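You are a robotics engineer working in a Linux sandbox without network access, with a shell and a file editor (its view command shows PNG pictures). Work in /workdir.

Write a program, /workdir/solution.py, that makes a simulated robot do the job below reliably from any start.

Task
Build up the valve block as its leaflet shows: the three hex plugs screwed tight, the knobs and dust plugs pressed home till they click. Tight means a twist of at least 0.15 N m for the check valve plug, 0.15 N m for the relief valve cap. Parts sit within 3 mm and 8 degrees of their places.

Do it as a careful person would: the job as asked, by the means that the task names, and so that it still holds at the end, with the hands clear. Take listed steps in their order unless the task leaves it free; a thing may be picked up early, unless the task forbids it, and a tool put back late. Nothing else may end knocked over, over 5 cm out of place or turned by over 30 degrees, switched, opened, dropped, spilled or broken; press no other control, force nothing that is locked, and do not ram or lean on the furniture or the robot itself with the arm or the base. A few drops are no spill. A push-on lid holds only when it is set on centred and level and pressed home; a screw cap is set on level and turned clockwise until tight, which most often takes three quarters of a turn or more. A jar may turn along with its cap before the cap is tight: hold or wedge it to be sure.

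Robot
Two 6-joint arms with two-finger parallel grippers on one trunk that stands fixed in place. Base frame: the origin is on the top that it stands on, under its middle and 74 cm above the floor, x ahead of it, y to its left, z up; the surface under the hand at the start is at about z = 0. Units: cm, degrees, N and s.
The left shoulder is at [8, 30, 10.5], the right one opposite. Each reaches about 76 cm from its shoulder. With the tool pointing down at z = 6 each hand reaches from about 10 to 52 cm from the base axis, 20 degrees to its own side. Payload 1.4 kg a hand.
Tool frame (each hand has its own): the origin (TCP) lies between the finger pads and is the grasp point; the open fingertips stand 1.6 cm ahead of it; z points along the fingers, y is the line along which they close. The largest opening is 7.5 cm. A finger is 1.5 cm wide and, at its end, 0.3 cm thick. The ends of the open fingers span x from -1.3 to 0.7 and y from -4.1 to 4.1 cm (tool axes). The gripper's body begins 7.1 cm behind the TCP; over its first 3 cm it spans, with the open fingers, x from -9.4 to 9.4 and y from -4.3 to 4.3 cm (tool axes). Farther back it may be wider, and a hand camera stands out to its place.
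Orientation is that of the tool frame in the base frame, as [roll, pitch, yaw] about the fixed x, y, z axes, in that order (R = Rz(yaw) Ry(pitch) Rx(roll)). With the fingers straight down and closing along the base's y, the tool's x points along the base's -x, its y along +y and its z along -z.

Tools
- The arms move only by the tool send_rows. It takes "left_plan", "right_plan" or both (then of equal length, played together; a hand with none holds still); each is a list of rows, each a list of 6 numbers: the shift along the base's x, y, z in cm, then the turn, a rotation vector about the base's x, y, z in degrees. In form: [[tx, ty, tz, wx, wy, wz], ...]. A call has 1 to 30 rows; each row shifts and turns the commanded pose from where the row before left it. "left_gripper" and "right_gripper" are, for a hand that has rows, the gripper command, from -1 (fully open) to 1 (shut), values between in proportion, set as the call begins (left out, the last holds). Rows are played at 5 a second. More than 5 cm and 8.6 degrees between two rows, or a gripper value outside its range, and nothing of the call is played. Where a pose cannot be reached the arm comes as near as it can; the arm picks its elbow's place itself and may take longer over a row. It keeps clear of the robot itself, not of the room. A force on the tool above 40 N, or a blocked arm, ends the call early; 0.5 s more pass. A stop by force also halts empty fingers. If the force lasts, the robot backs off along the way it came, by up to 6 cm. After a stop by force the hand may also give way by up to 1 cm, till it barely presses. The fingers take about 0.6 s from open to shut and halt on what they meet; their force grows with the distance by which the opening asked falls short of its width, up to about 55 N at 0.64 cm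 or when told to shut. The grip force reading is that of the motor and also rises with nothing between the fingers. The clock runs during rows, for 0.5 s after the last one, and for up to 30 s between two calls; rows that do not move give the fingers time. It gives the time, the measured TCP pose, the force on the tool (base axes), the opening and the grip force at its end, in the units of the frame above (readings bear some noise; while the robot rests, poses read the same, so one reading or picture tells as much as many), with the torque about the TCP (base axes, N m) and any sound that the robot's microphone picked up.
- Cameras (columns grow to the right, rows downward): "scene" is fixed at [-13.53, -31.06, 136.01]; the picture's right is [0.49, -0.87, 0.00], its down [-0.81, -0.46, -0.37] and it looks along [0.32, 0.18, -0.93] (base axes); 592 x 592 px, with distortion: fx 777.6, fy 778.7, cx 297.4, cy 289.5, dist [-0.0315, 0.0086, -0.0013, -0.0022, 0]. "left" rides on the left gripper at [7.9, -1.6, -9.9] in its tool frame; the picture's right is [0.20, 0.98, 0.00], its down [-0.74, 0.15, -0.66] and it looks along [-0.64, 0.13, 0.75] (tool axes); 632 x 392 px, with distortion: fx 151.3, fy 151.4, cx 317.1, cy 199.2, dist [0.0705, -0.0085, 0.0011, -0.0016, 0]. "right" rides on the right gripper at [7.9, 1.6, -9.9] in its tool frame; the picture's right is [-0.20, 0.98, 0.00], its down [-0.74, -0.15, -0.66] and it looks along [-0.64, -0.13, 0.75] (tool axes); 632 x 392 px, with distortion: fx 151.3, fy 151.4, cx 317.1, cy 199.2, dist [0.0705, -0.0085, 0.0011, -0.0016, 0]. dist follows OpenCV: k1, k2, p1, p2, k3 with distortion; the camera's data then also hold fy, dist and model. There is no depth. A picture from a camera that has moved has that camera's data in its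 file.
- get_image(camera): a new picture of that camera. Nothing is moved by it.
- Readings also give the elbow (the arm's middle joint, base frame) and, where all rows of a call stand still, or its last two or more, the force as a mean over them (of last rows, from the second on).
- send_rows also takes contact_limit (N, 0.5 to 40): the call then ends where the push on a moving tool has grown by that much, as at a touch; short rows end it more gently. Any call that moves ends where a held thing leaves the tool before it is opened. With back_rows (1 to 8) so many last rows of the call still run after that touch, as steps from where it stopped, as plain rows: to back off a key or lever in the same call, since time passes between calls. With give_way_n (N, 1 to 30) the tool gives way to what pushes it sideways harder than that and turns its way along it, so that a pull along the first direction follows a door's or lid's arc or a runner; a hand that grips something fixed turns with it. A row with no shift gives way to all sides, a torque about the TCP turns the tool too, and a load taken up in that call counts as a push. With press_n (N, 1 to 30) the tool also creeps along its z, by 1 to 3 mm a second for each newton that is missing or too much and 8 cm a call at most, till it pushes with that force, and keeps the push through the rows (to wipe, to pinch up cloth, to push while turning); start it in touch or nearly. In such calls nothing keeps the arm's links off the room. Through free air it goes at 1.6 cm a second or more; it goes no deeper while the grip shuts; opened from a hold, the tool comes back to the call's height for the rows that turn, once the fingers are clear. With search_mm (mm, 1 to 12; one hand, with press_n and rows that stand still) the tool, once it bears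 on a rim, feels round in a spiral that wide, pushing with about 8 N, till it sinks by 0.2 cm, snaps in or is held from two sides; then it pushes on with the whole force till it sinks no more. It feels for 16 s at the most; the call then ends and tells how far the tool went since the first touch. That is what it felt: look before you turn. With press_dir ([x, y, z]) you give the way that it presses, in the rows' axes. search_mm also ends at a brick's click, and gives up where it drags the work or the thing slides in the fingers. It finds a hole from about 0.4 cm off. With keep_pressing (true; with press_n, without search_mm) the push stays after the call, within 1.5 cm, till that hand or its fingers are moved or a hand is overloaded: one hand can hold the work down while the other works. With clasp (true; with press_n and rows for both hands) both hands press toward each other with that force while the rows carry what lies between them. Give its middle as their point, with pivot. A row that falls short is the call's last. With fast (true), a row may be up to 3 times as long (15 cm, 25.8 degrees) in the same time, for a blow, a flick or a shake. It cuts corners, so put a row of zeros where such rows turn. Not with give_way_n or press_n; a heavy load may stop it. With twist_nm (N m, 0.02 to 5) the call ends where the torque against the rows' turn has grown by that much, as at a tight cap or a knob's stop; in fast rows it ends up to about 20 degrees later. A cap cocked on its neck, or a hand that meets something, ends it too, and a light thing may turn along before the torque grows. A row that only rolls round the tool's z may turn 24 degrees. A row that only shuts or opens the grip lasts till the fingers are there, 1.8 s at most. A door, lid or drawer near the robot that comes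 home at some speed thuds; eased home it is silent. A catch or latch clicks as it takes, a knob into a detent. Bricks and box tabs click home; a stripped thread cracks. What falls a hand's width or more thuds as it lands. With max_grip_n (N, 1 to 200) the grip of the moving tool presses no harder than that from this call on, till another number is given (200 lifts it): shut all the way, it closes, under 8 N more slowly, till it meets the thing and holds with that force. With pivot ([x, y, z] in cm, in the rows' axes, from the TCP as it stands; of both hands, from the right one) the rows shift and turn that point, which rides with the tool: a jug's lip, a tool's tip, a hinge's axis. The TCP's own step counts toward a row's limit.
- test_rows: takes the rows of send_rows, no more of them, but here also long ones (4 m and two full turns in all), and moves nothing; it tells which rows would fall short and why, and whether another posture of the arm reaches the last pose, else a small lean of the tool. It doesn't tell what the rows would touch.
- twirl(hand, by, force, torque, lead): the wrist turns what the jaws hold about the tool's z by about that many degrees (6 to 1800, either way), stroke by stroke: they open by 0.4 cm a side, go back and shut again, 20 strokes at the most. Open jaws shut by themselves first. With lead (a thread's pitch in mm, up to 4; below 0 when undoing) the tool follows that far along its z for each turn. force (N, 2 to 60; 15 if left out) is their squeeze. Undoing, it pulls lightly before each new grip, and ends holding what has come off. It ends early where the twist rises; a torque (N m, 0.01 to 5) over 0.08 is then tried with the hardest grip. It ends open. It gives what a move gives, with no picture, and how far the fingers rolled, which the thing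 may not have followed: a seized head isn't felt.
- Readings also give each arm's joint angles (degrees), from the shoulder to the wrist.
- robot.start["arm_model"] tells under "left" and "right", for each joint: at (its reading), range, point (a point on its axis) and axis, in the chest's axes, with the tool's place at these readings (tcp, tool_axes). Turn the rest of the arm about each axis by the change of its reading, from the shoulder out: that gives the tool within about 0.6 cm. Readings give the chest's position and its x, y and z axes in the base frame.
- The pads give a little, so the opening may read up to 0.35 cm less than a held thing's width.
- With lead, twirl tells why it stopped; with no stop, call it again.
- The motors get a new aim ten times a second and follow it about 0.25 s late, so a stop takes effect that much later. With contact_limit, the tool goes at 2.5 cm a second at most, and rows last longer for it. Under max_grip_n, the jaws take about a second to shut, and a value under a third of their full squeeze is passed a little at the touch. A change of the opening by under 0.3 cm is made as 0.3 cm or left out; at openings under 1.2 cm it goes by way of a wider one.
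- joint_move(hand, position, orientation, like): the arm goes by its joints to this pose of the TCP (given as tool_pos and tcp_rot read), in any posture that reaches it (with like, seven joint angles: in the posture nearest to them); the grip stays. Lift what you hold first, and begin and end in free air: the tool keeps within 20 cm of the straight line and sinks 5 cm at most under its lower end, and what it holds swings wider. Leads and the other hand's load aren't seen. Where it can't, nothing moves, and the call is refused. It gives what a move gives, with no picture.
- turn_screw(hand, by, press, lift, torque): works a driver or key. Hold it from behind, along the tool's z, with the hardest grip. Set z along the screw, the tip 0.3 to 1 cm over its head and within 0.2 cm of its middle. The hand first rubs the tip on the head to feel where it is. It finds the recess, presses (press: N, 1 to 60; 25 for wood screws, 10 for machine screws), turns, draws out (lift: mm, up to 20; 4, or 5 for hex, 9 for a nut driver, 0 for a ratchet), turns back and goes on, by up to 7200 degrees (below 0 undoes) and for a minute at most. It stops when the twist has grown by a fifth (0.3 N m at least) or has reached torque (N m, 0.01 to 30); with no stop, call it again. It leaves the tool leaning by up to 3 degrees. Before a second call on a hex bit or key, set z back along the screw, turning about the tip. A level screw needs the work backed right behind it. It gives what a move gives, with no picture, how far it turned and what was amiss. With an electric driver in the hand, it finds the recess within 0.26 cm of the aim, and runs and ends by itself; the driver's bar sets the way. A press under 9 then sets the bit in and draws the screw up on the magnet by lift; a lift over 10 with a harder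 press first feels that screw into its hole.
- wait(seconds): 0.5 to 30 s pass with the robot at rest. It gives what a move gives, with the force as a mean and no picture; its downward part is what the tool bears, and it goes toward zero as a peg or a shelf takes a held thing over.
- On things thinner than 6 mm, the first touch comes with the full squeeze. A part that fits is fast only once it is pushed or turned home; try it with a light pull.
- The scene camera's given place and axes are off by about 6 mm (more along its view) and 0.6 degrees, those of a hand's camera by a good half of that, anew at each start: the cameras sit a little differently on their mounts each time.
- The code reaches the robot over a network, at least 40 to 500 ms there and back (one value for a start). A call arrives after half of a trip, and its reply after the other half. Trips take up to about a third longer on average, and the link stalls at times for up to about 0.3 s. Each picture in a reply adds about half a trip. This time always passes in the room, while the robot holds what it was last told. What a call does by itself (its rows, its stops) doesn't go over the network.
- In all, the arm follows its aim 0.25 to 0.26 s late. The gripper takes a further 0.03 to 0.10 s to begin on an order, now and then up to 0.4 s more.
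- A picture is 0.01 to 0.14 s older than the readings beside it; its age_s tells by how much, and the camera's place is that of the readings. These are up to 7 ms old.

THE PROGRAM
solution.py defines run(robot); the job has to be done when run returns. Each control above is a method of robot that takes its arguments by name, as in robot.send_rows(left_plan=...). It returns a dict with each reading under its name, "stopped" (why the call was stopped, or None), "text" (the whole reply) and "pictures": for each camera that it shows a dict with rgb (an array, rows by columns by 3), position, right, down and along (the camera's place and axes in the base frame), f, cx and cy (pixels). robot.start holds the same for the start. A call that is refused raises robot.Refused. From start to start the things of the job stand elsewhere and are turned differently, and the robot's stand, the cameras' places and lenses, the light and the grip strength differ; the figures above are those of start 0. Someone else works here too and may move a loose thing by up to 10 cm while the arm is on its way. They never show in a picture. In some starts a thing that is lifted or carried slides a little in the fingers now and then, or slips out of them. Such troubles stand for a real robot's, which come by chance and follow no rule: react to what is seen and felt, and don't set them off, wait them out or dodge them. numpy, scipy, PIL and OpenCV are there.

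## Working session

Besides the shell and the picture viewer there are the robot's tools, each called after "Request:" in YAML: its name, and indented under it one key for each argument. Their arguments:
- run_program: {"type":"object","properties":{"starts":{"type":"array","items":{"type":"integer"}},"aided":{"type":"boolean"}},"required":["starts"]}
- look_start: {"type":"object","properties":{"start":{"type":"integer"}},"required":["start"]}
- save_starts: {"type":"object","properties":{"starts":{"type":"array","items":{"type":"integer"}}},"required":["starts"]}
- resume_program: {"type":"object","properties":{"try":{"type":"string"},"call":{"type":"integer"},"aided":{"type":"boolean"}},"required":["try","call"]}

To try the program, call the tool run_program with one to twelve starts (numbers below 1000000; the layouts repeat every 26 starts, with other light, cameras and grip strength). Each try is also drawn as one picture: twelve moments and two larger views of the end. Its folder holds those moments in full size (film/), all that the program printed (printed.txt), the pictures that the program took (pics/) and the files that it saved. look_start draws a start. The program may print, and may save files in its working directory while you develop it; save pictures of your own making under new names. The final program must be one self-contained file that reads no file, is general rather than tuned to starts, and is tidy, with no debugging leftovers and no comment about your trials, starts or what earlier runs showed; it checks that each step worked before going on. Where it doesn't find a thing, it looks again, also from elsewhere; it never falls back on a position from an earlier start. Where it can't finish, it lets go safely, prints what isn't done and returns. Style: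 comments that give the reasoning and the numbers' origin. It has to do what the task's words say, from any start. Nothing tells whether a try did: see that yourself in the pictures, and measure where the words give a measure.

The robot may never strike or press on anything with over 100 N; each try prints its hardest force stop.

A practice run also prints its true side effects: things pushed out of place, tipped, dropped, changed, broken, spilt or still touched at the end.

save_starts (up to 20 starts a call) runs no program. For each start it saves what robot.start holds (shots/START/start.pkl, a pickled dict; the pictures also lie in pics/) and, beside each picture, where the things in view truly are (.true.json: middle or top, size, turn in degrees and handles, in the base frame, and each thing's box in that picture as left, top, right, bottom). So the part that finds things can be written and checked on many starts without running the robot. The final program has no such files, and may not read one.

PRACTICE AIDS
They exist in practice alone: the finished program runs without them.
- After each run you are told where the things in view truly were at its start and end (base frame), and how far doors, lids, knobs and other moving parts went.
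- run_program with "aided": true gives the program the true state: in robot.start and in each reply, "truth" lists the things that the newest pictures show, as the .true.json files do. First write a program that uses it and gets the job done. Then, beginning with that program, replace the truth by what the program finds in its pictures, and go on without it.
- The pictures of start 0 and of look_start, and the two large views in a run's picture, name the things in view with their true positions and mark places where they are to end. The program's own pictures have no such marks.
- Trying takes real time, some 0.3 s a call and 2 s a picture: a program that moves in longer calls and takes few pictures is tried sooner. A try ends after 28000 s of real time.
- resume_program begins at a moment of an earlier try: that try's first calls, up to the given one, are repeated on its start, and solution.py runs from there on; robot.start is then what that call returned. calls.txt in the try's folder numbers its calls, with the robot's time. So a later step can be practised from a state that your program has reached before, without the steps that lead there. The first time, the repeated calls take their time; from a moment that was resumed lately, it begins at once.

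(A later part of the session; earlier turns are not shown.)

```bash
cd /workdir && cat src/70_handle*
```

```text
# ---------------------------------------------------------------------------------------------
# Taking parts, standing them up and handing them on
# ---------------------------------------------------------------------------------------------

BITE = 0.45  # the fingertips end this far past the point at which they pinch
GIVE = 0.15  # by this much a light touch reads too deep
TILTS = np.array([0, 12, -12, 24, -24, 34, -34, 43])  # beyond these the hand meets the bench
HEADINGS = np.arange(0, 360, 10)

Grip = namedtuple("Grip", "arm point axes joints opening direct left")


def tips_beyond(axes, way):
    """How far the fingertips' corners reach that way, from the point at which they pinch."""
    corners = np.array([[x, 0, BITE + 0.15] for x in (FRONT, FINGER[0, 1])])
    return (corners @ transposed(axes) @ way).max(-1)


def grip_poses(part, floor, askew):
    """Tool poses that take a part, as [style, heading]; in a style it sits alike in the hand.

    An O-ring would fold if squeezed across, so it is taken by its cord, with the hand rolled
    to bring one finger under its outside. A lying part is taken across its axis, unless it is
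    only to be drawn out of a corner, askew.
    """
    kind = part.kind
    if kind in RINGS:
        rolls = (25, -25) if part.perched else (0,)
        axes = np.array([aimed(HEADINGS, tilt, roll) for tilt in (0, 14, -14, 26) for roll in rolls])
        side = np.resize([-1, 1], len(axes))[:, None, None]
        cord = part.centre + (kind.radius - 0.37) * side * unit(axes[..., 1] * [1, 1, 0])
        return cord - (TIP - 0.1) * axes[..., 2], axes
    headings = HEADINGS
    if abs(part.axis[2]) < 0.99 and not askew and kind is not KNOB:
        headings = np.degrees(np.arctan2(part.axis[1], part.axis[0])) + np.array([0, 180])
    axes = aimed(headings, TILTS[:, None])
    heights = np.full(axes.shape[:2], kind.length / 2 if askew else kind.waist)
    if kind.hem and not askew:
        heights = np.where(axes[..., 2] @ part.axis < 0.1, np.minimum(
            kind.hem + tips_beyond(axes, -part.axis), kind.length + 0.1), kind.length / 2)
    pinch = part.at(heights)
    pinch[..., 2] = np.maximum(pinch[..., 2], floor + 0.15 + tips_beyond(axes, -UP))
    return pinch - (TIP - BITE) * axes[..., 2], axes


def awkward(arm, joints):
    """A cost that prefers postures with the wrist near the middle of its range."""
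    return np.abs(joints[..., 5]) / 100 + np.abs(joints[..., 4] - 90) / 60


class Handler(Bench):
    """Finds a part and ends up holding it upright in a hand that can bring it to its seat."""

    def __init__(self, robot):
        super().__init__(robot)
        self.finder = Finder(self.room)
        self.failures = []  # the grips that did not work

    # -- planning

    def usable(self, arm, points, axes, opening, skip=(), rise=2.5, margin=3.0):
        """Joint angles at tool poses and straight above them, and the least gap on the way."""
        gaps, joints = np.full(len(points), -9.0), np.zeros((len(points), 2, 6))
        good = (axes[:, 2, 2] < -0.5) & (norm((points - arm.base)[:, :2]) < 62)
        if good.any():
            low, reached = arm.solve(points[good], axes[good], margin=margin)
            joints[good, 0] = low
            good[good] = reached
        if good.any():
            high, reached = arm.solve(points[good] + rise * UP, axes[good], joints[good, 0], margin)
            joints[good, 1] = high
            good[good] = reached
        if good.any():
            way = np.concatenate([joints[good], joints[good].mean(1, keepdims=True)], 1)
            gaps[good] = self.room.clearance(arm, way, opening, skip=skip).min(1)
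        return joints, gaps

    def first_reachable(self, arm, joints, order):
        """The first of these pairs of postures that the robot lets the arm take."""
        return next((i for i in order[:25] if arm.can_reach(joints[i, ::-1])), None)

    def put_poses(self, arm, held, seat, margin=3.0):
        """Tool axes and postures that hold a part over its seat, spun about it, best first."""
        tool = np.array([0.0, 1.0, 0.0])
        tool = unit(tool - (tool @ held.axis) * held.axis)
        axes = turn(np.outer(HEADINGS, UP)) @ np.array([np.cross(tool, held.axis), tool, held.axis])
        points = seat.point(seat.aim) - axes @ held.at(0)
        # The gaps are judged with the fingertips just clear of the block.
        lowest = (points[:, None] + fingertips(held.kind.width) @ transposed(axes))[..., 2].min()
        lift = max(TOP + 0.2 - lowest, 0)
        joints, gaps = self.usable(arm, points + lift * UP, axes, held.kind.width + 0.6, (),
                                   max(seat.rim, 0) + 2.0 - seat.aim - lift, margin)
        cost = awkward(arm, joints[:, 0]) + norm(joints[:, 1] - arm.joints) / 400
        cost -= np.minimum(gaps, 0.5)
        order = [i for i in cost.argsort() if gaps[i] > 0]
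        return axes[order], joints[order]

    def plan_grip(self, part, seat, like=None):
        """The best way to take a part: straight to its seat, or else on to a free place."""
        upright = part.axis[2] > 0.99
        for room, askew in ((1.3, False), (0.7, False), (0.7, True)):
            if askew and (upright or part.kind in (*RINGS, KNOB)):
                break
            width = part.kind.width if upright else 2 * part.kind.radius
            if askew:
                width = 2 * np.hypot(part.kind.radius, part.kind.length / 3)
            grip = self.best_grip(part, seat, width + room, askew, like)
            if grip is not None:
                return grip
        raise Trouble(f"there is no way to take the {part.kind.name}")

    def best_grip(self, part, seat, opening, askew, like):
        upright, options = part.axis[2] > 0.99, []
        ways = [part.axis] + [-part.axis] * (part.kind.reversible and not upright)
        for arm, axis in product(self.able, ways):
            posed = copy.copy(part)
            posed.axis = axis
            points, axes = grip_poses(posed, max(part.foot, self.room.level(part.centre)), askew)
            styles = np.repeat(np.arange(len(points)), points.shape[1])
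            points, axes = points.reshape(-1, 3), axes.reshape(-1, 3, 3)
            keep = np.ones(len(points), bool)
            if like is not None:  # the hand is there already
                keep = (norm(turn_of(axes @ like.axes.T)) < 11) & (arm is like.arm)
            points, axes, styles = points[keep], axes[keep], styles[keep]
            joints, gaps = self.usable(arm, points, axes, opening, [part])
            eyes = points + 2.5 * UP + axes @ arm.nominal_eye
            blind = meets_box(eyes, unit(part.centre - eyes), norm(part.centre - eyes),
                              self.block.origin * [1, 1, 0], self.block.axes,
                              np.r_[BLOCK_HALF, TOP] + 0.6) & (part.foot < TOP - 1)
            # The tilt that is left when the hand has tilted the other way as far as it can.
            left = tilt_of(apply(aimed(0, np.arange(-39, 46, 3)), (axis @ axes)[:, None])).min(1)
            cost = (tilt_of(-axes[..., 2]) / 15 + awkward(arm, joints[:, 0]) + 1.5 * blind
                    - 2 * np.minimum(gaps, 0.6) + norm(part.centre - arm.base) / 30
                    + (0 if upright else left / 4))
            for failed in self.failures:
                cost += 2.0 * ((norm(points - failed.point) < 1.5)
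                               & (norm(turn_of(axes @ failed.axes.T)) < 25))
            # Where the bench itself is the nearest thing, the gap to the others is what counts.
            cost -= 1.5 * np.minimum(self.usable(arm, points + 0.6 * UP, axes, opening, [part])[1], 1)
            options += [(cost[i], arm, posed, styles[i], points[i], axes[i], joints[i], left[i])
                        for i in np.flatnonzero(gaps > (0.01 if part.kind in RINGS else 0.1))]
        options.sort(key=lambda option: option[0])
        fits = {}
        for direct in (True, False) if upright or part.kind is SPOOL else (False,):
            asked = 0
            for _, arm, posed, style, point, axes, joints, left in options:
                if direct and (arm, style) not in fits:
                    puts = self.put_poses(arm, posed.seen_from(point, axes), seat, 4.5)[1]
                    fits[arm, style] = len(puts) > 1
                if (not direct or fits[arm, style]) and asked < 25:
                    asked += 1
                    if arm.can_reach(joints[::-1]):
                        part.axis = posed.axis
                        return Grip(arm, point, axes, joints, opening, direct, left)
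        return None

    def free_places(self, giver, seat):
        """Places on the bench with room all round, best for the hand nearest to the seat."""
        x, y = np.meshgrid(np.arange(11, 45, 2.0), np.arange(-42, 43, 2.0) + self.block.origin[1])
        places = np.c_[x.ravel(), y.ravel(), np.zeros(x.size)]
        room = np.min([box_distance(places + UP, *box) - 2 * (box[2][2] > 5)
                       for box in self.room.boxes()]
                      + [rod_distance(places + UP, *rod) for rod in self.room.rods()], axis=0)
        taker = min(self.able, key=lambda arm: norm(arm.base - seat.point(0)))
        cost = -np.minimum(room, 6) + norm(places - giver.pose()[0]) / 20
        for arm in (giver, taker):
            cost += np.maximum(np.abs(norm(places - arm.base) - 29) - 6, 0) * 0.6
        return places[[i for i in cost.argsort() if room[i] > 2.5]]

    # -- doing

    def touch(self, grip):
        """Feels for the bench or the tray near a grip. Gives how much higher the hand really is.

        Away from the block the arm's height is off by up to 1 cm. The fingers go down on either
        side of the part if there is room, or else on a free spot near it.
        """
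        arm, opening, options = grip.arm, grip.opening + 0.8, []
        shifts = np.vstack([np.zeros(3)] + [radius * circle(12) for radius in (3.5, 5, 7, 10)])
        lean = np.degrees(np.cross(grip.axes[:, 2], -UP))
        for share in (0, 0.5):
            axes = turn(share * lean) @ grip.axes
            tips = fingertips(opening) @ axes.T
            points = grip.point + TIP * (grip.axes - axes)[:, 2] + shifts
            levels = self.room.level(points[:, None, None] + tips[:, None] + 0.8 * circle(6))
            floors = levels.max((1, 2))
            points[:, 2] = floors + 0.7 - tips[:, 2].min()
            joints, gaps = self.usable(arm, points, np.tile(axes, (len(points), 1, 1)), opening)
            good = (gaps > 0.5) & (levels.min((1, 2)) == floors) & np.isin(floors, (0, TRAY_TOP))
            options += [(norm(shifts[i]) + 6 * share, floors[i], joints[i])
                        for i in np.flatnonzero(good)]
        options.sort(key=lambda option: option[0])
        i = self.first_reachable(arm, np.array([option[2] for option in options]),
                                 range(len(options)))
        if i is None:
            return 0.0
        detour, floor, joints = options[i]
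        if detour:
            self.travel(arm, joints[1], opening, rest=1)
        arm.slide(*arm.pose(joints[0]), speed=6.0, opening=opening, free=False)
        felt = arm.feel(0.5, 2.3)
        point, axes = arm.pose()
        error = floor - GIVE - (point + fingertips(arm.width) @ axes.T)[:, 2].min()
        if not felt or abs(error) > 1.3:
            raise Trouble("the fingers did not find the bench")
        arm.correct(error * UP)
        if detour:
            arm.rise(3.0)
            self.travel(arm, grip.joints[1], grip.opening, rest=1)
        return error

    def take(self, grip, part, view):
        """From above the part that a view has shown: down, shut, and up again with it."""
        arm, kind, planned = grip.arm, part.kind, part.centre
        ring = kind in RINGS
        if part.foot < TOP - 1.5:
            ray = part.centre - view.eye  # seen from higher up, a part lies farther off
            part.centre = part.centre - self.touch(grip) * (view.arm is arm) * ray * [1, 1, 0] / ray[2]
        arm.slide(grip.point + part.centre - planned + 1.4 * UP, grip.axes, speed=6.0, rest=3,
                  opening=grip.opening)
        view = self.snap(arm)
        if self.finder.shows(view, part):
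            seen = self.finder.locate([view], part, 0.8)
            if seen.match < 0.1:
                raise Trouble(f"the {kind.name} is no longer there")
            part.centre = seen.centre
        point = grip.point + part.centre - planned
        stop = point + 0.5 * ring * UP  # the last bit presses on the O-ring's peg
        if arm.slide(stop, grip.axes, speed=4.0, rest=3):
            arm.settle(stop, grip.axes, 0.08, height=0.13)
        if norm(arm.miss(stop, grip.axes, TIP * UP)[0]) > 0.45:
            raise Trouble(f"something keeps the fingers from the {kind.name}")
        if ring:
            arm.slide(point, grip.axes, speed=2.0, rest=3, free=False)
        held = part.seen_from(*arm.pose())
        arm.hold(7, 0.0, max_grip_n=kind.squeeze)
        # The pads give by about 0.1 cm; a hexagon may be held by its corners.
        least, most = (0.25, 0.85) if ring else (kind.width - 0.4, 1.1 * kind.width + 0.1)
        if part.axis[2] < 0.99:
            least, most = 0.6 * kind.width, grip.opening - 0.2
        if not least < arm.width < most:
            found = arm.width
            arm.hold(4, grip.opening, max_grip_n=200)
            raise Trouble(f"the fingers shut to {found} cm, which is no {kind.name}")
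        if kind is KNOB:  # the pads push a part to the middle, and a drum square to them
            held.centre[1] -= held.at(kind.waist)[1]
        elif not ring:
            held.centre[1], held.axis = 0, unit(held.axis * [1, 0, 1])
        elif part.perched:
            self.room.pegs.append((part.centre - 0.5 * UP, UP, 1.3, 0.9))
        arm.load, arm.held_width = held, arm.width
        self.finder.forget(part)
        arm.slide(point + 2.3 * UP, grip.axes, speed=5.0, rest=3, free=False)
        arm.load = self.finder.in_hand(arm, self.snap(arm))
        arm.correct(-arm.local)

    def release(self, arm, opening=None, rise=2.5):
        arm.load = None
        arm.hold(4, opening or arm.width + 0.7, max_grip_n=200)
        arm.rise(rise)
        arm.correct(-arm.local)

    def rest_poses(self, arm, seat, tilt):
        """Tool poses that put the held part down at that tilt, with their costs.

        From 22 degrees a part rights itself. A knob that is not upright would roll back, so it
        is rested in one of the block's ports, which holds it at any tilt.
        """
        held, kind = arm.load, arm.load.kind
        axes = aimed(0, np.arange(-46, 50, 3.0))
        if kind in RINGS:
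            side = unit(np.cross(held.axis, [1, 0, 0]))
            axes = np.array([[np.cross(side, held.axis), side, held.axis]])
        miss = np.abs(tilt_of(axes @ held.axis) - tilt)
        keep = miss < (22 if tilt == 0 else miss.min() + 15 if kind is KNOB else 5)
        axes = (turn(np.outer(HEADINGS[::2], UP))[:, None] @ axes[keep]).reshape(-1, 3, 3)
        miss = np.tile(miss[keep], len(HEADINGS[::2]))
        if kind is KNOB and tilt:  # a ball of 1.4 cm in a hole of 1.03 cm
            places = np.array([place for place in self.block.point(list(PORTS.values()))
                               if all(norm(part.centre - place) > 3 for part in self.room.parts)])
            points = places[:, None] + 0.97 * UP - axes @ held.at(kind.waist)
        else:
            places = self.free_places(arm, seat)[:48:4]
            drop = np.maximum(kind.depth(axes @ held.axis) - (axes @ held.centre)[:, 2],
                              -(fingertips(arm.width + 0.7) @ transposed(axes))[..., 2].min(1))
            points = places[:, None] - (axes @ held.centre) * [1, 1, 0] + np.outer(drop + 0.03, UP)
        cost = np.maximum(miss, 2) / 3 + np.arange(len(places))[:, None] / 4
        return points.reshape(-1, 3), np.tile(axes, (len(places), 1, 1)), cost.ravel()

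    def plan_rest(self, arm, seat):
        """Where to put the held part: upright, or else so that the next grip gets it further."""
        held, kind = arm.load, arm.load.kind
        for tilt in (0, 1) if kind is KNOB else kind.rests:
            points, axes, cost = self.rest_poses(arm, seat, tilt)
            if not len(points):
                continue
            joints, gaps = self.usable(arm, points + 0.1 * UP, axes, arm.width + 1.2)
            cost += awkward(arm, joints[:, 0]) - np.minimum(arm.own_gap(joints[:, 0]), 3)
            cost += self.room.random.uniform(0, 2 if tilt else 0, len(cost))
            options = []
            for i in [i for i in cost.argsort() if gaps[i] > 0][:12]:
                part = held.posed(points[i], axes[i])
                if tilt == 0:
                    part = Part(kind, np.r_[part.centre[:2], kind.length / 2])
                try:
                    left = self.plan_grip(part, seat).left if tilt else 0
                except Trouble:
                    left = 180
                if arm.can_reach(joints[i, ::-1]):
                    options.append((left, points[i], axes[i], joints[i, 1], part))
                    if left < max(18, tilt_of(part.axis) - 72):
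                        break
            if options:
                return min(options, key=lambda option: option[0])[1:]
        raise Trouble(f"there is no place for the {kind.name}")

    def set_down(self, arm, seat):
        """Puts the held part on a free place, as upright as the hand can tilt it."""
        point, axes, above, part = self.plan_rest(arm, seat)
        part.perched = part.centre[2] > TOP
        self.travel(arm, above)
        if part.perched:
            self.align(arm, part.centre)
        arm.slide(point + 0.6 * UP, axes, speed=5.0, rest=3)
        if part.perched:
            arm.settle(point + 0.6 * UP, axes, 0.12)
        arm.feel(0.35, 2.0)
        arm.follow([arm.joints], free=False)  # takes the weight off it
        part.gain = part.match = 2.0
        self.finder.finds.append({part.kind: part})
        self.release(arm, arm.width + 1.2)
        self.finder.share_out()
        return part

    def search(self, kind, near=None):
        """Looks round a place, then all over the bench, till one more part of that kind shows."""
        def known():
            return sum(part.kind is kind for part in self.room.parts)

        before = known()
        for middle, radius in ((near, 13), (near, 26), (None, np.inf)):
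            if near is not None or middle is None:
                for view in self.survey(middle, radius):
                    self.finder.discover([view])
                    if known() > before:
                        return

    def confirm(self, part, arm):
        """A fresh view of a part, if possible from where the hand is, and the part as it shows."""
        view = self.snap(arm)
        if not self.finder.shows(view, part):
            view = self.look_at(part)
        return view, self.finder.recheck(part, [view]) if self.finder.shows(view, part) else part

    def examine(self, part, view):
        """Looks at a part from two more sides to tell how it lies."""
        views = [view]
        for _ in range(2):
            views.append(self.look_at(part, views))
        if self.finder.shows(view, part):
            self.finder.recheck(part, views)

    def fetch(self, seat):
        """Gives the arm that holds the seat's part, upright and within reach of the seat."""
        kind, examined, spot = seat.kind, None, None
        for _ in range(24):
            parts = [part for part in self.room.parts if part.kind is kind]
            if not parts:
                self.search(kind)
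                if not any(part.kind is kind for part in self.room.parts):
                    break
                continue
            # Of a pair, the left one goes to the left seat.
            part = min(parts, key=lambda part: -part.centre[1] * seat.bore[1] if spot is None
                       else norm(part.centre - spot))
            grip = self.plan_grip(part, seat)
            self.travel(grip.arm, grip.joints[1], grip.opening)
            view, fresh = self.confirm(part, grip.arm)
            spot = (fresh or part).centre
            if fresh is None:
                self.finder.discover([view])
                if sum(other.kind is kind for other in self.room.parts) < len(parts):
                    self.search(kind, spot)
            elif fresh.doubtful and (examined is None or norm(spot - examined) > 1.5):
                self.examine(fresh, view)
                examined = spot
            elif fresh.kind is kind and norm(spot - part.centre) < 1.2:
                if abs(fresh.axis @ part.axis) < 0.9 or abs(fresh.axis[2] - part.axis[2]) > 0.2:
                    continue
                try:
                    grip = self.plan_grip(fresh, seat, grip)
                except Trouble:
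                    continue
                if np.abs(grip.joints[1] - grip.arm.joints).max() > 4:
                    self.travel(grip.arm, grip.joints[1], grip.opening, rest=1)
                self.failures.append(grip)
                self.take(grip, fresh, view)
                self.failures.pop()
                if grip.direct:
                    return grip.arm
                spot, examined = self.set_down(grip.arm, seat).centre, None
        raise Trouble(f"no {kind.name} could be taken")
```

```bash
cd /workdir && cat src/80_job*
```

```text
# ---------------------------------------------------------------------------------------------
# The job
# ---------------------------------------------------------------------------------------------


class Seat:
    """Where a part goes. Heights are those of the part's lower end over the block's top.

    A part that misses its hole stops at the rim, one that is commanded to the aim and gets
    below enough is in, and rest is where it ends up. Readings of a touch are 0.2 cm too deep.
    """

    def __init__(self, block, kind, bore, rim, aim, enough, rest):
        self.block, self.kind, self.bore = block, kind, bore
        self.rim, self.aim, self.enough, self.rest = rim, aim, enough, rest

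    def point(self, height):
        return self.block.point(self.bore) + height * UP

    def part(self, height=None):
        height = self.rest if height is None else height
        return Part(self.kind, self.point(height + self.kind.length / 2))


# The leaflet's steps 2 to 9: part, bores, and the heights rim, aim, enough and rest.
LEAFLET = [
    (POPPET, [RELIEF_BORE], -0.5, -1.15, -0.75, -5.9),
    (BALL, CHECK_BORES, -0.2, -0.55, -0.2, -4.95),
    (RELIEF_SPRING, [RELIEF_BORE], -SEAT, -1.6, -1.1, -4.05),
    (CHECK_SPRING, CHECK_BORES, -SEAT, -1.45, -1.05, -3.4),
    (RELIEF_RING, [RELIEF_BORE], 0.2, 0.05, 0.7, -0.5),
    (CHECK_RING, CHECK_BORES, 0.2, 0.05, 0.7, -0.5),
    (RELIEF_CAP, [RELIEF_BORE], 0.05, -1.2, -0.55, -1.3),
    (CHECK_PLUG, CHECK_BORES, 0.05, -1.2, -0.55, -1.3),
    (RETURN_SPRING, SPOOL_BORES, 0.0, -1.1, -0.65, -5.9),
    (SPOOL, SPOOL_BORES, 0.0, -3.2, -0.65, -3.65),
    (KNOB, SPOOL_BORES, 4.05, 3.1, 3.5, 2.85),
    (DUST_PLUGS["red"], [PORTS["red"]], 0.0, -1.0, -0.6, -1.0),
    (DUST_PLUGS["blue"], [PORTS["blue"]], 0.0, -1.0, -0.6, -1.0)]

# Where to try when a part misses its hole, along the tool's x and y. Holes take a part from
# about 0.15 cm off, and the pads tell its y better than the camera tells its x.
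HOPS = [(0, 0), (0.2, 0), (-0.2, 0), (0, 0.18), (0, -0.18), (0.4, 0), (-0.4, 0),
        (0.2, 0.2), (-0.2, -0.2), (0.2, -0.2), (-0.2, 0.2)]


class Job(Handler):
    def hover(self, arm, seat):
        """Holds the part over its seat; gives the tool's axes."""
        axes, joints = self.put_poses(arm, arm.load, seat, 2.0)
        i = self.first_reachable(arm, joints, range(len(joints)))
        if i is None:
            raise Trouble(f"the {seat.kind.name} cannot be brought to its seat in this grip")
        self.travel(arm, joints[i, 1], rest=1)
        arm.slide(seat.point(max(seat.rim, 0) + 1.2) - axes[i] @ arm.load.at(0), axes[i],
                  speed=5.0, rest=4)
        self.align(arm, arm.load.posed(*arm.pose()).at(0))
        return axes[i]

    def lower(self, arm, seat):
        """Lowers the held part into its hole, trying round about where it meets the rim."""
        axes, end = self.hover(arm, seat), arm.load.at(0)
        side = unit(axes[:, 1] * [1, 1, 0])

        def pose(height, hop):
            return seat.point(height) - axes @ end + np.array(hop) @ [np.cross(side, UP), side]

        for hop in HOPS:
            arm.slide(pose(seat.rim + 0.6, hop), axes, speed=4.0, rest=2, free=False)
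            arm.slide(pose(seat.rim + 0.25, hop), axes, speed=3.0, rest=3)
            arm.settle(pose(seat.rim + 0.25, hop), axes, 0.05, end, 0.2)
            arm.slide(pose(max(seat.aim, seat.rim - 1.2), hop), axes, speed=2.5, rest=3, free=False)
            # What is to drop down its bore must hang free, or it has only slid in the fingers.
            if self.height(arm) < seat.enough and (arm.force[2] < 4.5 or seat.rest > seat.aim - 0.4):
                if seat.aim < seat.rim - 1.3:
                    arm.slide(pose(seat.aim, hop), axes, speed=3.0, rest=3, free=False)
                return
        raise Trouble(f"the {seat.kind.name} does not go in")

    @staticmethod
    def height(arm):
        return arm.load.posed(*arm.pose()).at(0)[2] - TOP

    def over(self, point, headings, opening):
        """The arm and the heading, of these, with which the fingers reach a point on the block."""
        options = []
        for arm in self.able:
            joints, gaps = self.usable(arm, np.tile(point + 0.2 * UP, (len(headings), 1)),
                                       aimed(headings), opening, self.room.fitted, 2.3)
            costs = awkward(arm, joints[:, 0]) + np.arange(len(headings)) / 8 + 0.7 * arm.folded
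            i = self.first_reachable(arm, joints, [i for i in costs.argsort() if gaps[i] > 0])
            if i is not None:
                options.append((costs[i], arm, headings[i], joints[i, 1]))
        if not options:
            raise Trouble("no hand reaches that place on the block")
        _, arm, heading, joints = min(options, key=lambda option: option[0])
        self.travel(arm, joints, opening)
        return arm, aimed(heading)

    def centre_ring(self, arm, seat):
        """Sees that an O-ring lies flat in its seat; one that rides on the rim is wiped in.

        The fingers shut just over the block's top, along the line on which the ring is off,
        till they are as far apart as it is wide. It drops in as it gets to the middle.
        """
        home, width = seat.part(), 2 * seat.kind.radius
        for _ in range(7):
            view = self.sight_block(arm)[0]
            ring = self.finder.locate([view], home, 1.3)
            ring = ring and self.finder.locate([view], ring, 1.0)
            if ring is None or ring.match < 0.3:
                break
            off = ring.centre - home.centre
            if norm(off) < 0.21:  # seated ones measure up to 0.15 cm off, cocked ones over 0.4
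                return
            heading = np.degrees(np.arctan2(off[1], off[0])) + np.array(
                [side + swing for swing in (0, 15, -15, 30, -30) for side in (90, -90)])
            point = seat.point(TIP + 0.15 + 0.05)
            arm, axes = self.over(point, heading, min(width + 2 * norm(off) + 0.9, WIDE))
            self.align(arm, point)
            arm.slide(point + 0.4 * UP, axes, speed=5.0, rest=3)
            arm.settle(point, axes, 0.06, height=0.1)
            arm.hold(5, width - 0.1, max_grip_n=14)
            self.release(arm, width + 0.6)
        raise Trouble(f"the {seat.kind.name} is not in its seat")

    def press_home(self, arm, seat):
        """Presses in steps till the click; push fits here take up to about 25 N."""
        joints = arm.joints
        for force in (8, 14, 20, 26, 31, 35):
            arm.push(joints, force)
            if "snap" in arm.heard:
                break
        arm.follow([joints], speed=6.0, free=False)
        if "snap" not in arm.heard:
            raise Trouble(f"the {seat.kind.name} did not click")

    def tighten(self, seat):
        """Screws a plug in by strokes of whole flats, with a new grip for each."""
        kind, options = seat.kind, []
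        opening, angles = 2 * kind.radius + 0.6, np.arange(-180, 181, 10)
        point = seat.point(0.85 + TIP + 0.15)  # the fingertips just over the flange
        for arm in self.able:
            outward = np.degrees(np.arctan2(*(point - arm.base)[1::-1]))
            joints, gaps = self.usable(arm, np.tile(point, (len(angles), 1)), aimed(outward + angles),
                                       opening, self.room.fitted[-1:], 1.8)
            for first, flats in product(range(len(angles)), (1, 2, 3)):
                span = slice(first, first + 6 * flats + 1)
                if first + 6 * flats < len(angles) and gaps[span].min() > 0.1:
                    options.append((awkward(arm, joints[span, 0]).max() - 2 * flats
                                    + 0.5 * arm.folded,
                                    arm, outward + angles[span][::-1], joints[span][::-1]))
        options.sort(key=lambda option: option[0])
        for _, arm, headings, joints in options[:30]:
            if arm.can_reach([joints[0, 1], *joints[::2, 0]]):
                break
        else:
            raise Trouble(f"the {kind.name} cannot be turned")
        self.travel(arm, joints[0, 1], opening)
        self.align(arm, point)
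        turned = 0
        while turned < 2000:
            arm.slide(point, aimed(headings[0]), speed=5.0, rest=3)
            arm.settle(point, aimed(headings[0]), 0.12, height=0.15)
            arm.hold(6, 0.0, max_grip_n=20)
            if arm.reply["stopped"] or not kind.width - 0.5 < arm.width < kind.width + 0.3:
                raise Trouble(f"the fingers do not hold the {kind.name}'s head")
            for heading in headings[3::3]:
                turned += 30
                free = arm.slide(point - 0.15 * UP, aimed(heading), speed=8.0, rest=2, free=False,
                                 twist_nm=0.3)
                if (not free or abs(self.twist(arm)) > 0.22) and self.is_tight(arm):
                    self.release(arm, opening)
                    return turned
            arm.hold(4, opening, max_grip_n=200)
            for heading in headings[::-6][1:-1]:
                arm.slide(point, aimed(heading), speed=15.0, rest=0)
        raise Trouble(f"the {kind.name} does not get tight")

    @staticmethod
    def twist(arm):
        return arm.reply[arm.hand + "_torque"][2]

    def is_tight(self, arm):
        """Turns on gently. The wrist's friction is about 0.1 N m of what the torque reads."""
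        point, axes = arm.pose()
        for angle in range(2, 21, 2):
            arm.slide(point, turn(-angle * UP) @ axes, speed=8.0, rest=3, free=False)
            if self.twist(arm) > 0.36:
                return True
        return False

    def fit(self, seat):
        """Builds one part in."""
        arm = self.fetch(seat)
        arm.heard = ""
        try:
            self.lower(arm, seat)
            if seat.kind is KNOB or seat.kind in DUST_PLUGS.values():
                self.press_home(arm, seat)
        except Trouble:
            if seat.kind is KNOB and arm.load is not None:
                # Its hole is somewhere underneath, and will show when it is turned over.
                arm.load.tip(-arm.load.axis)
            raise
        self.release(arm, rise=4.0 if seat.kind is SPOOL else 2.5)
        if seat.kind in RINGS:
            self.centre_ring(arm, seat)
        else:
            self.sight_block(arm)
        self.room.fitted.append(seat.part())
        self.finder.loose[seat.kind] -= 1
        self.finder.share_out()

    def recover(self, seat, trouble):
        """Gets both hands empty and clear, and looks for a part that has fallen."""
        for arm in self.able:
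            if arm.load is not None and isinstance(trouble, Dropped):
                place = arm.load.posed(*arm.pose()).centre
                self.release(arm, 3.0, 1.5)
                self.search(seat.kind, place)
            elif arm.load is not None:
                arm.rise(2.5)
                arm.correct(-arm.local)
                self.set_down(arm, seat)
            elif not arm.folded:
                self.release(arm, arm.width + 0.5)

    def persist(self, step, seat):
        trouble = None
        for _ in range(7):
            try:
                if trouble is not None:
                    self.recover(seat, trouble)
                return step(seat)
            except Trouble as new:
                trouble = new
        raise trouble

    def prepare(self):
        self.bearings()
        views = self.views + list(self.survey(views=self.views))
        find_furniture(self.room, views)
        self.finder.look_in_trays(views)
        self.finder.discover(views)
        self.seats = [Seat(self.block, kind, bore, *heights)
                      for kind, bores, *heights in LEAFLET for bore in bores]

    def build(self):
        while self.seats:
            seat = self.seats[0]
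            self.persist(self.fit, seat)
            if seat.kind in (CHECK_PLUG, RELIEF_CAP):
                self.persist(self.tighten, seat)
            self.seats.pop(0)

    def stand_back(self):
        for arm in self.arms:
            if arm.load is not None:
                self.release(arm)
            self.travel(arm, arm.home)


def run(robot):
    job = Job(robot)
    try:
        job.prepare()
        job.build()
        print("The valve block is built up.")
    except Trouble as trouble:
        print("Not done:", trouble)
    job.stand_back()
```

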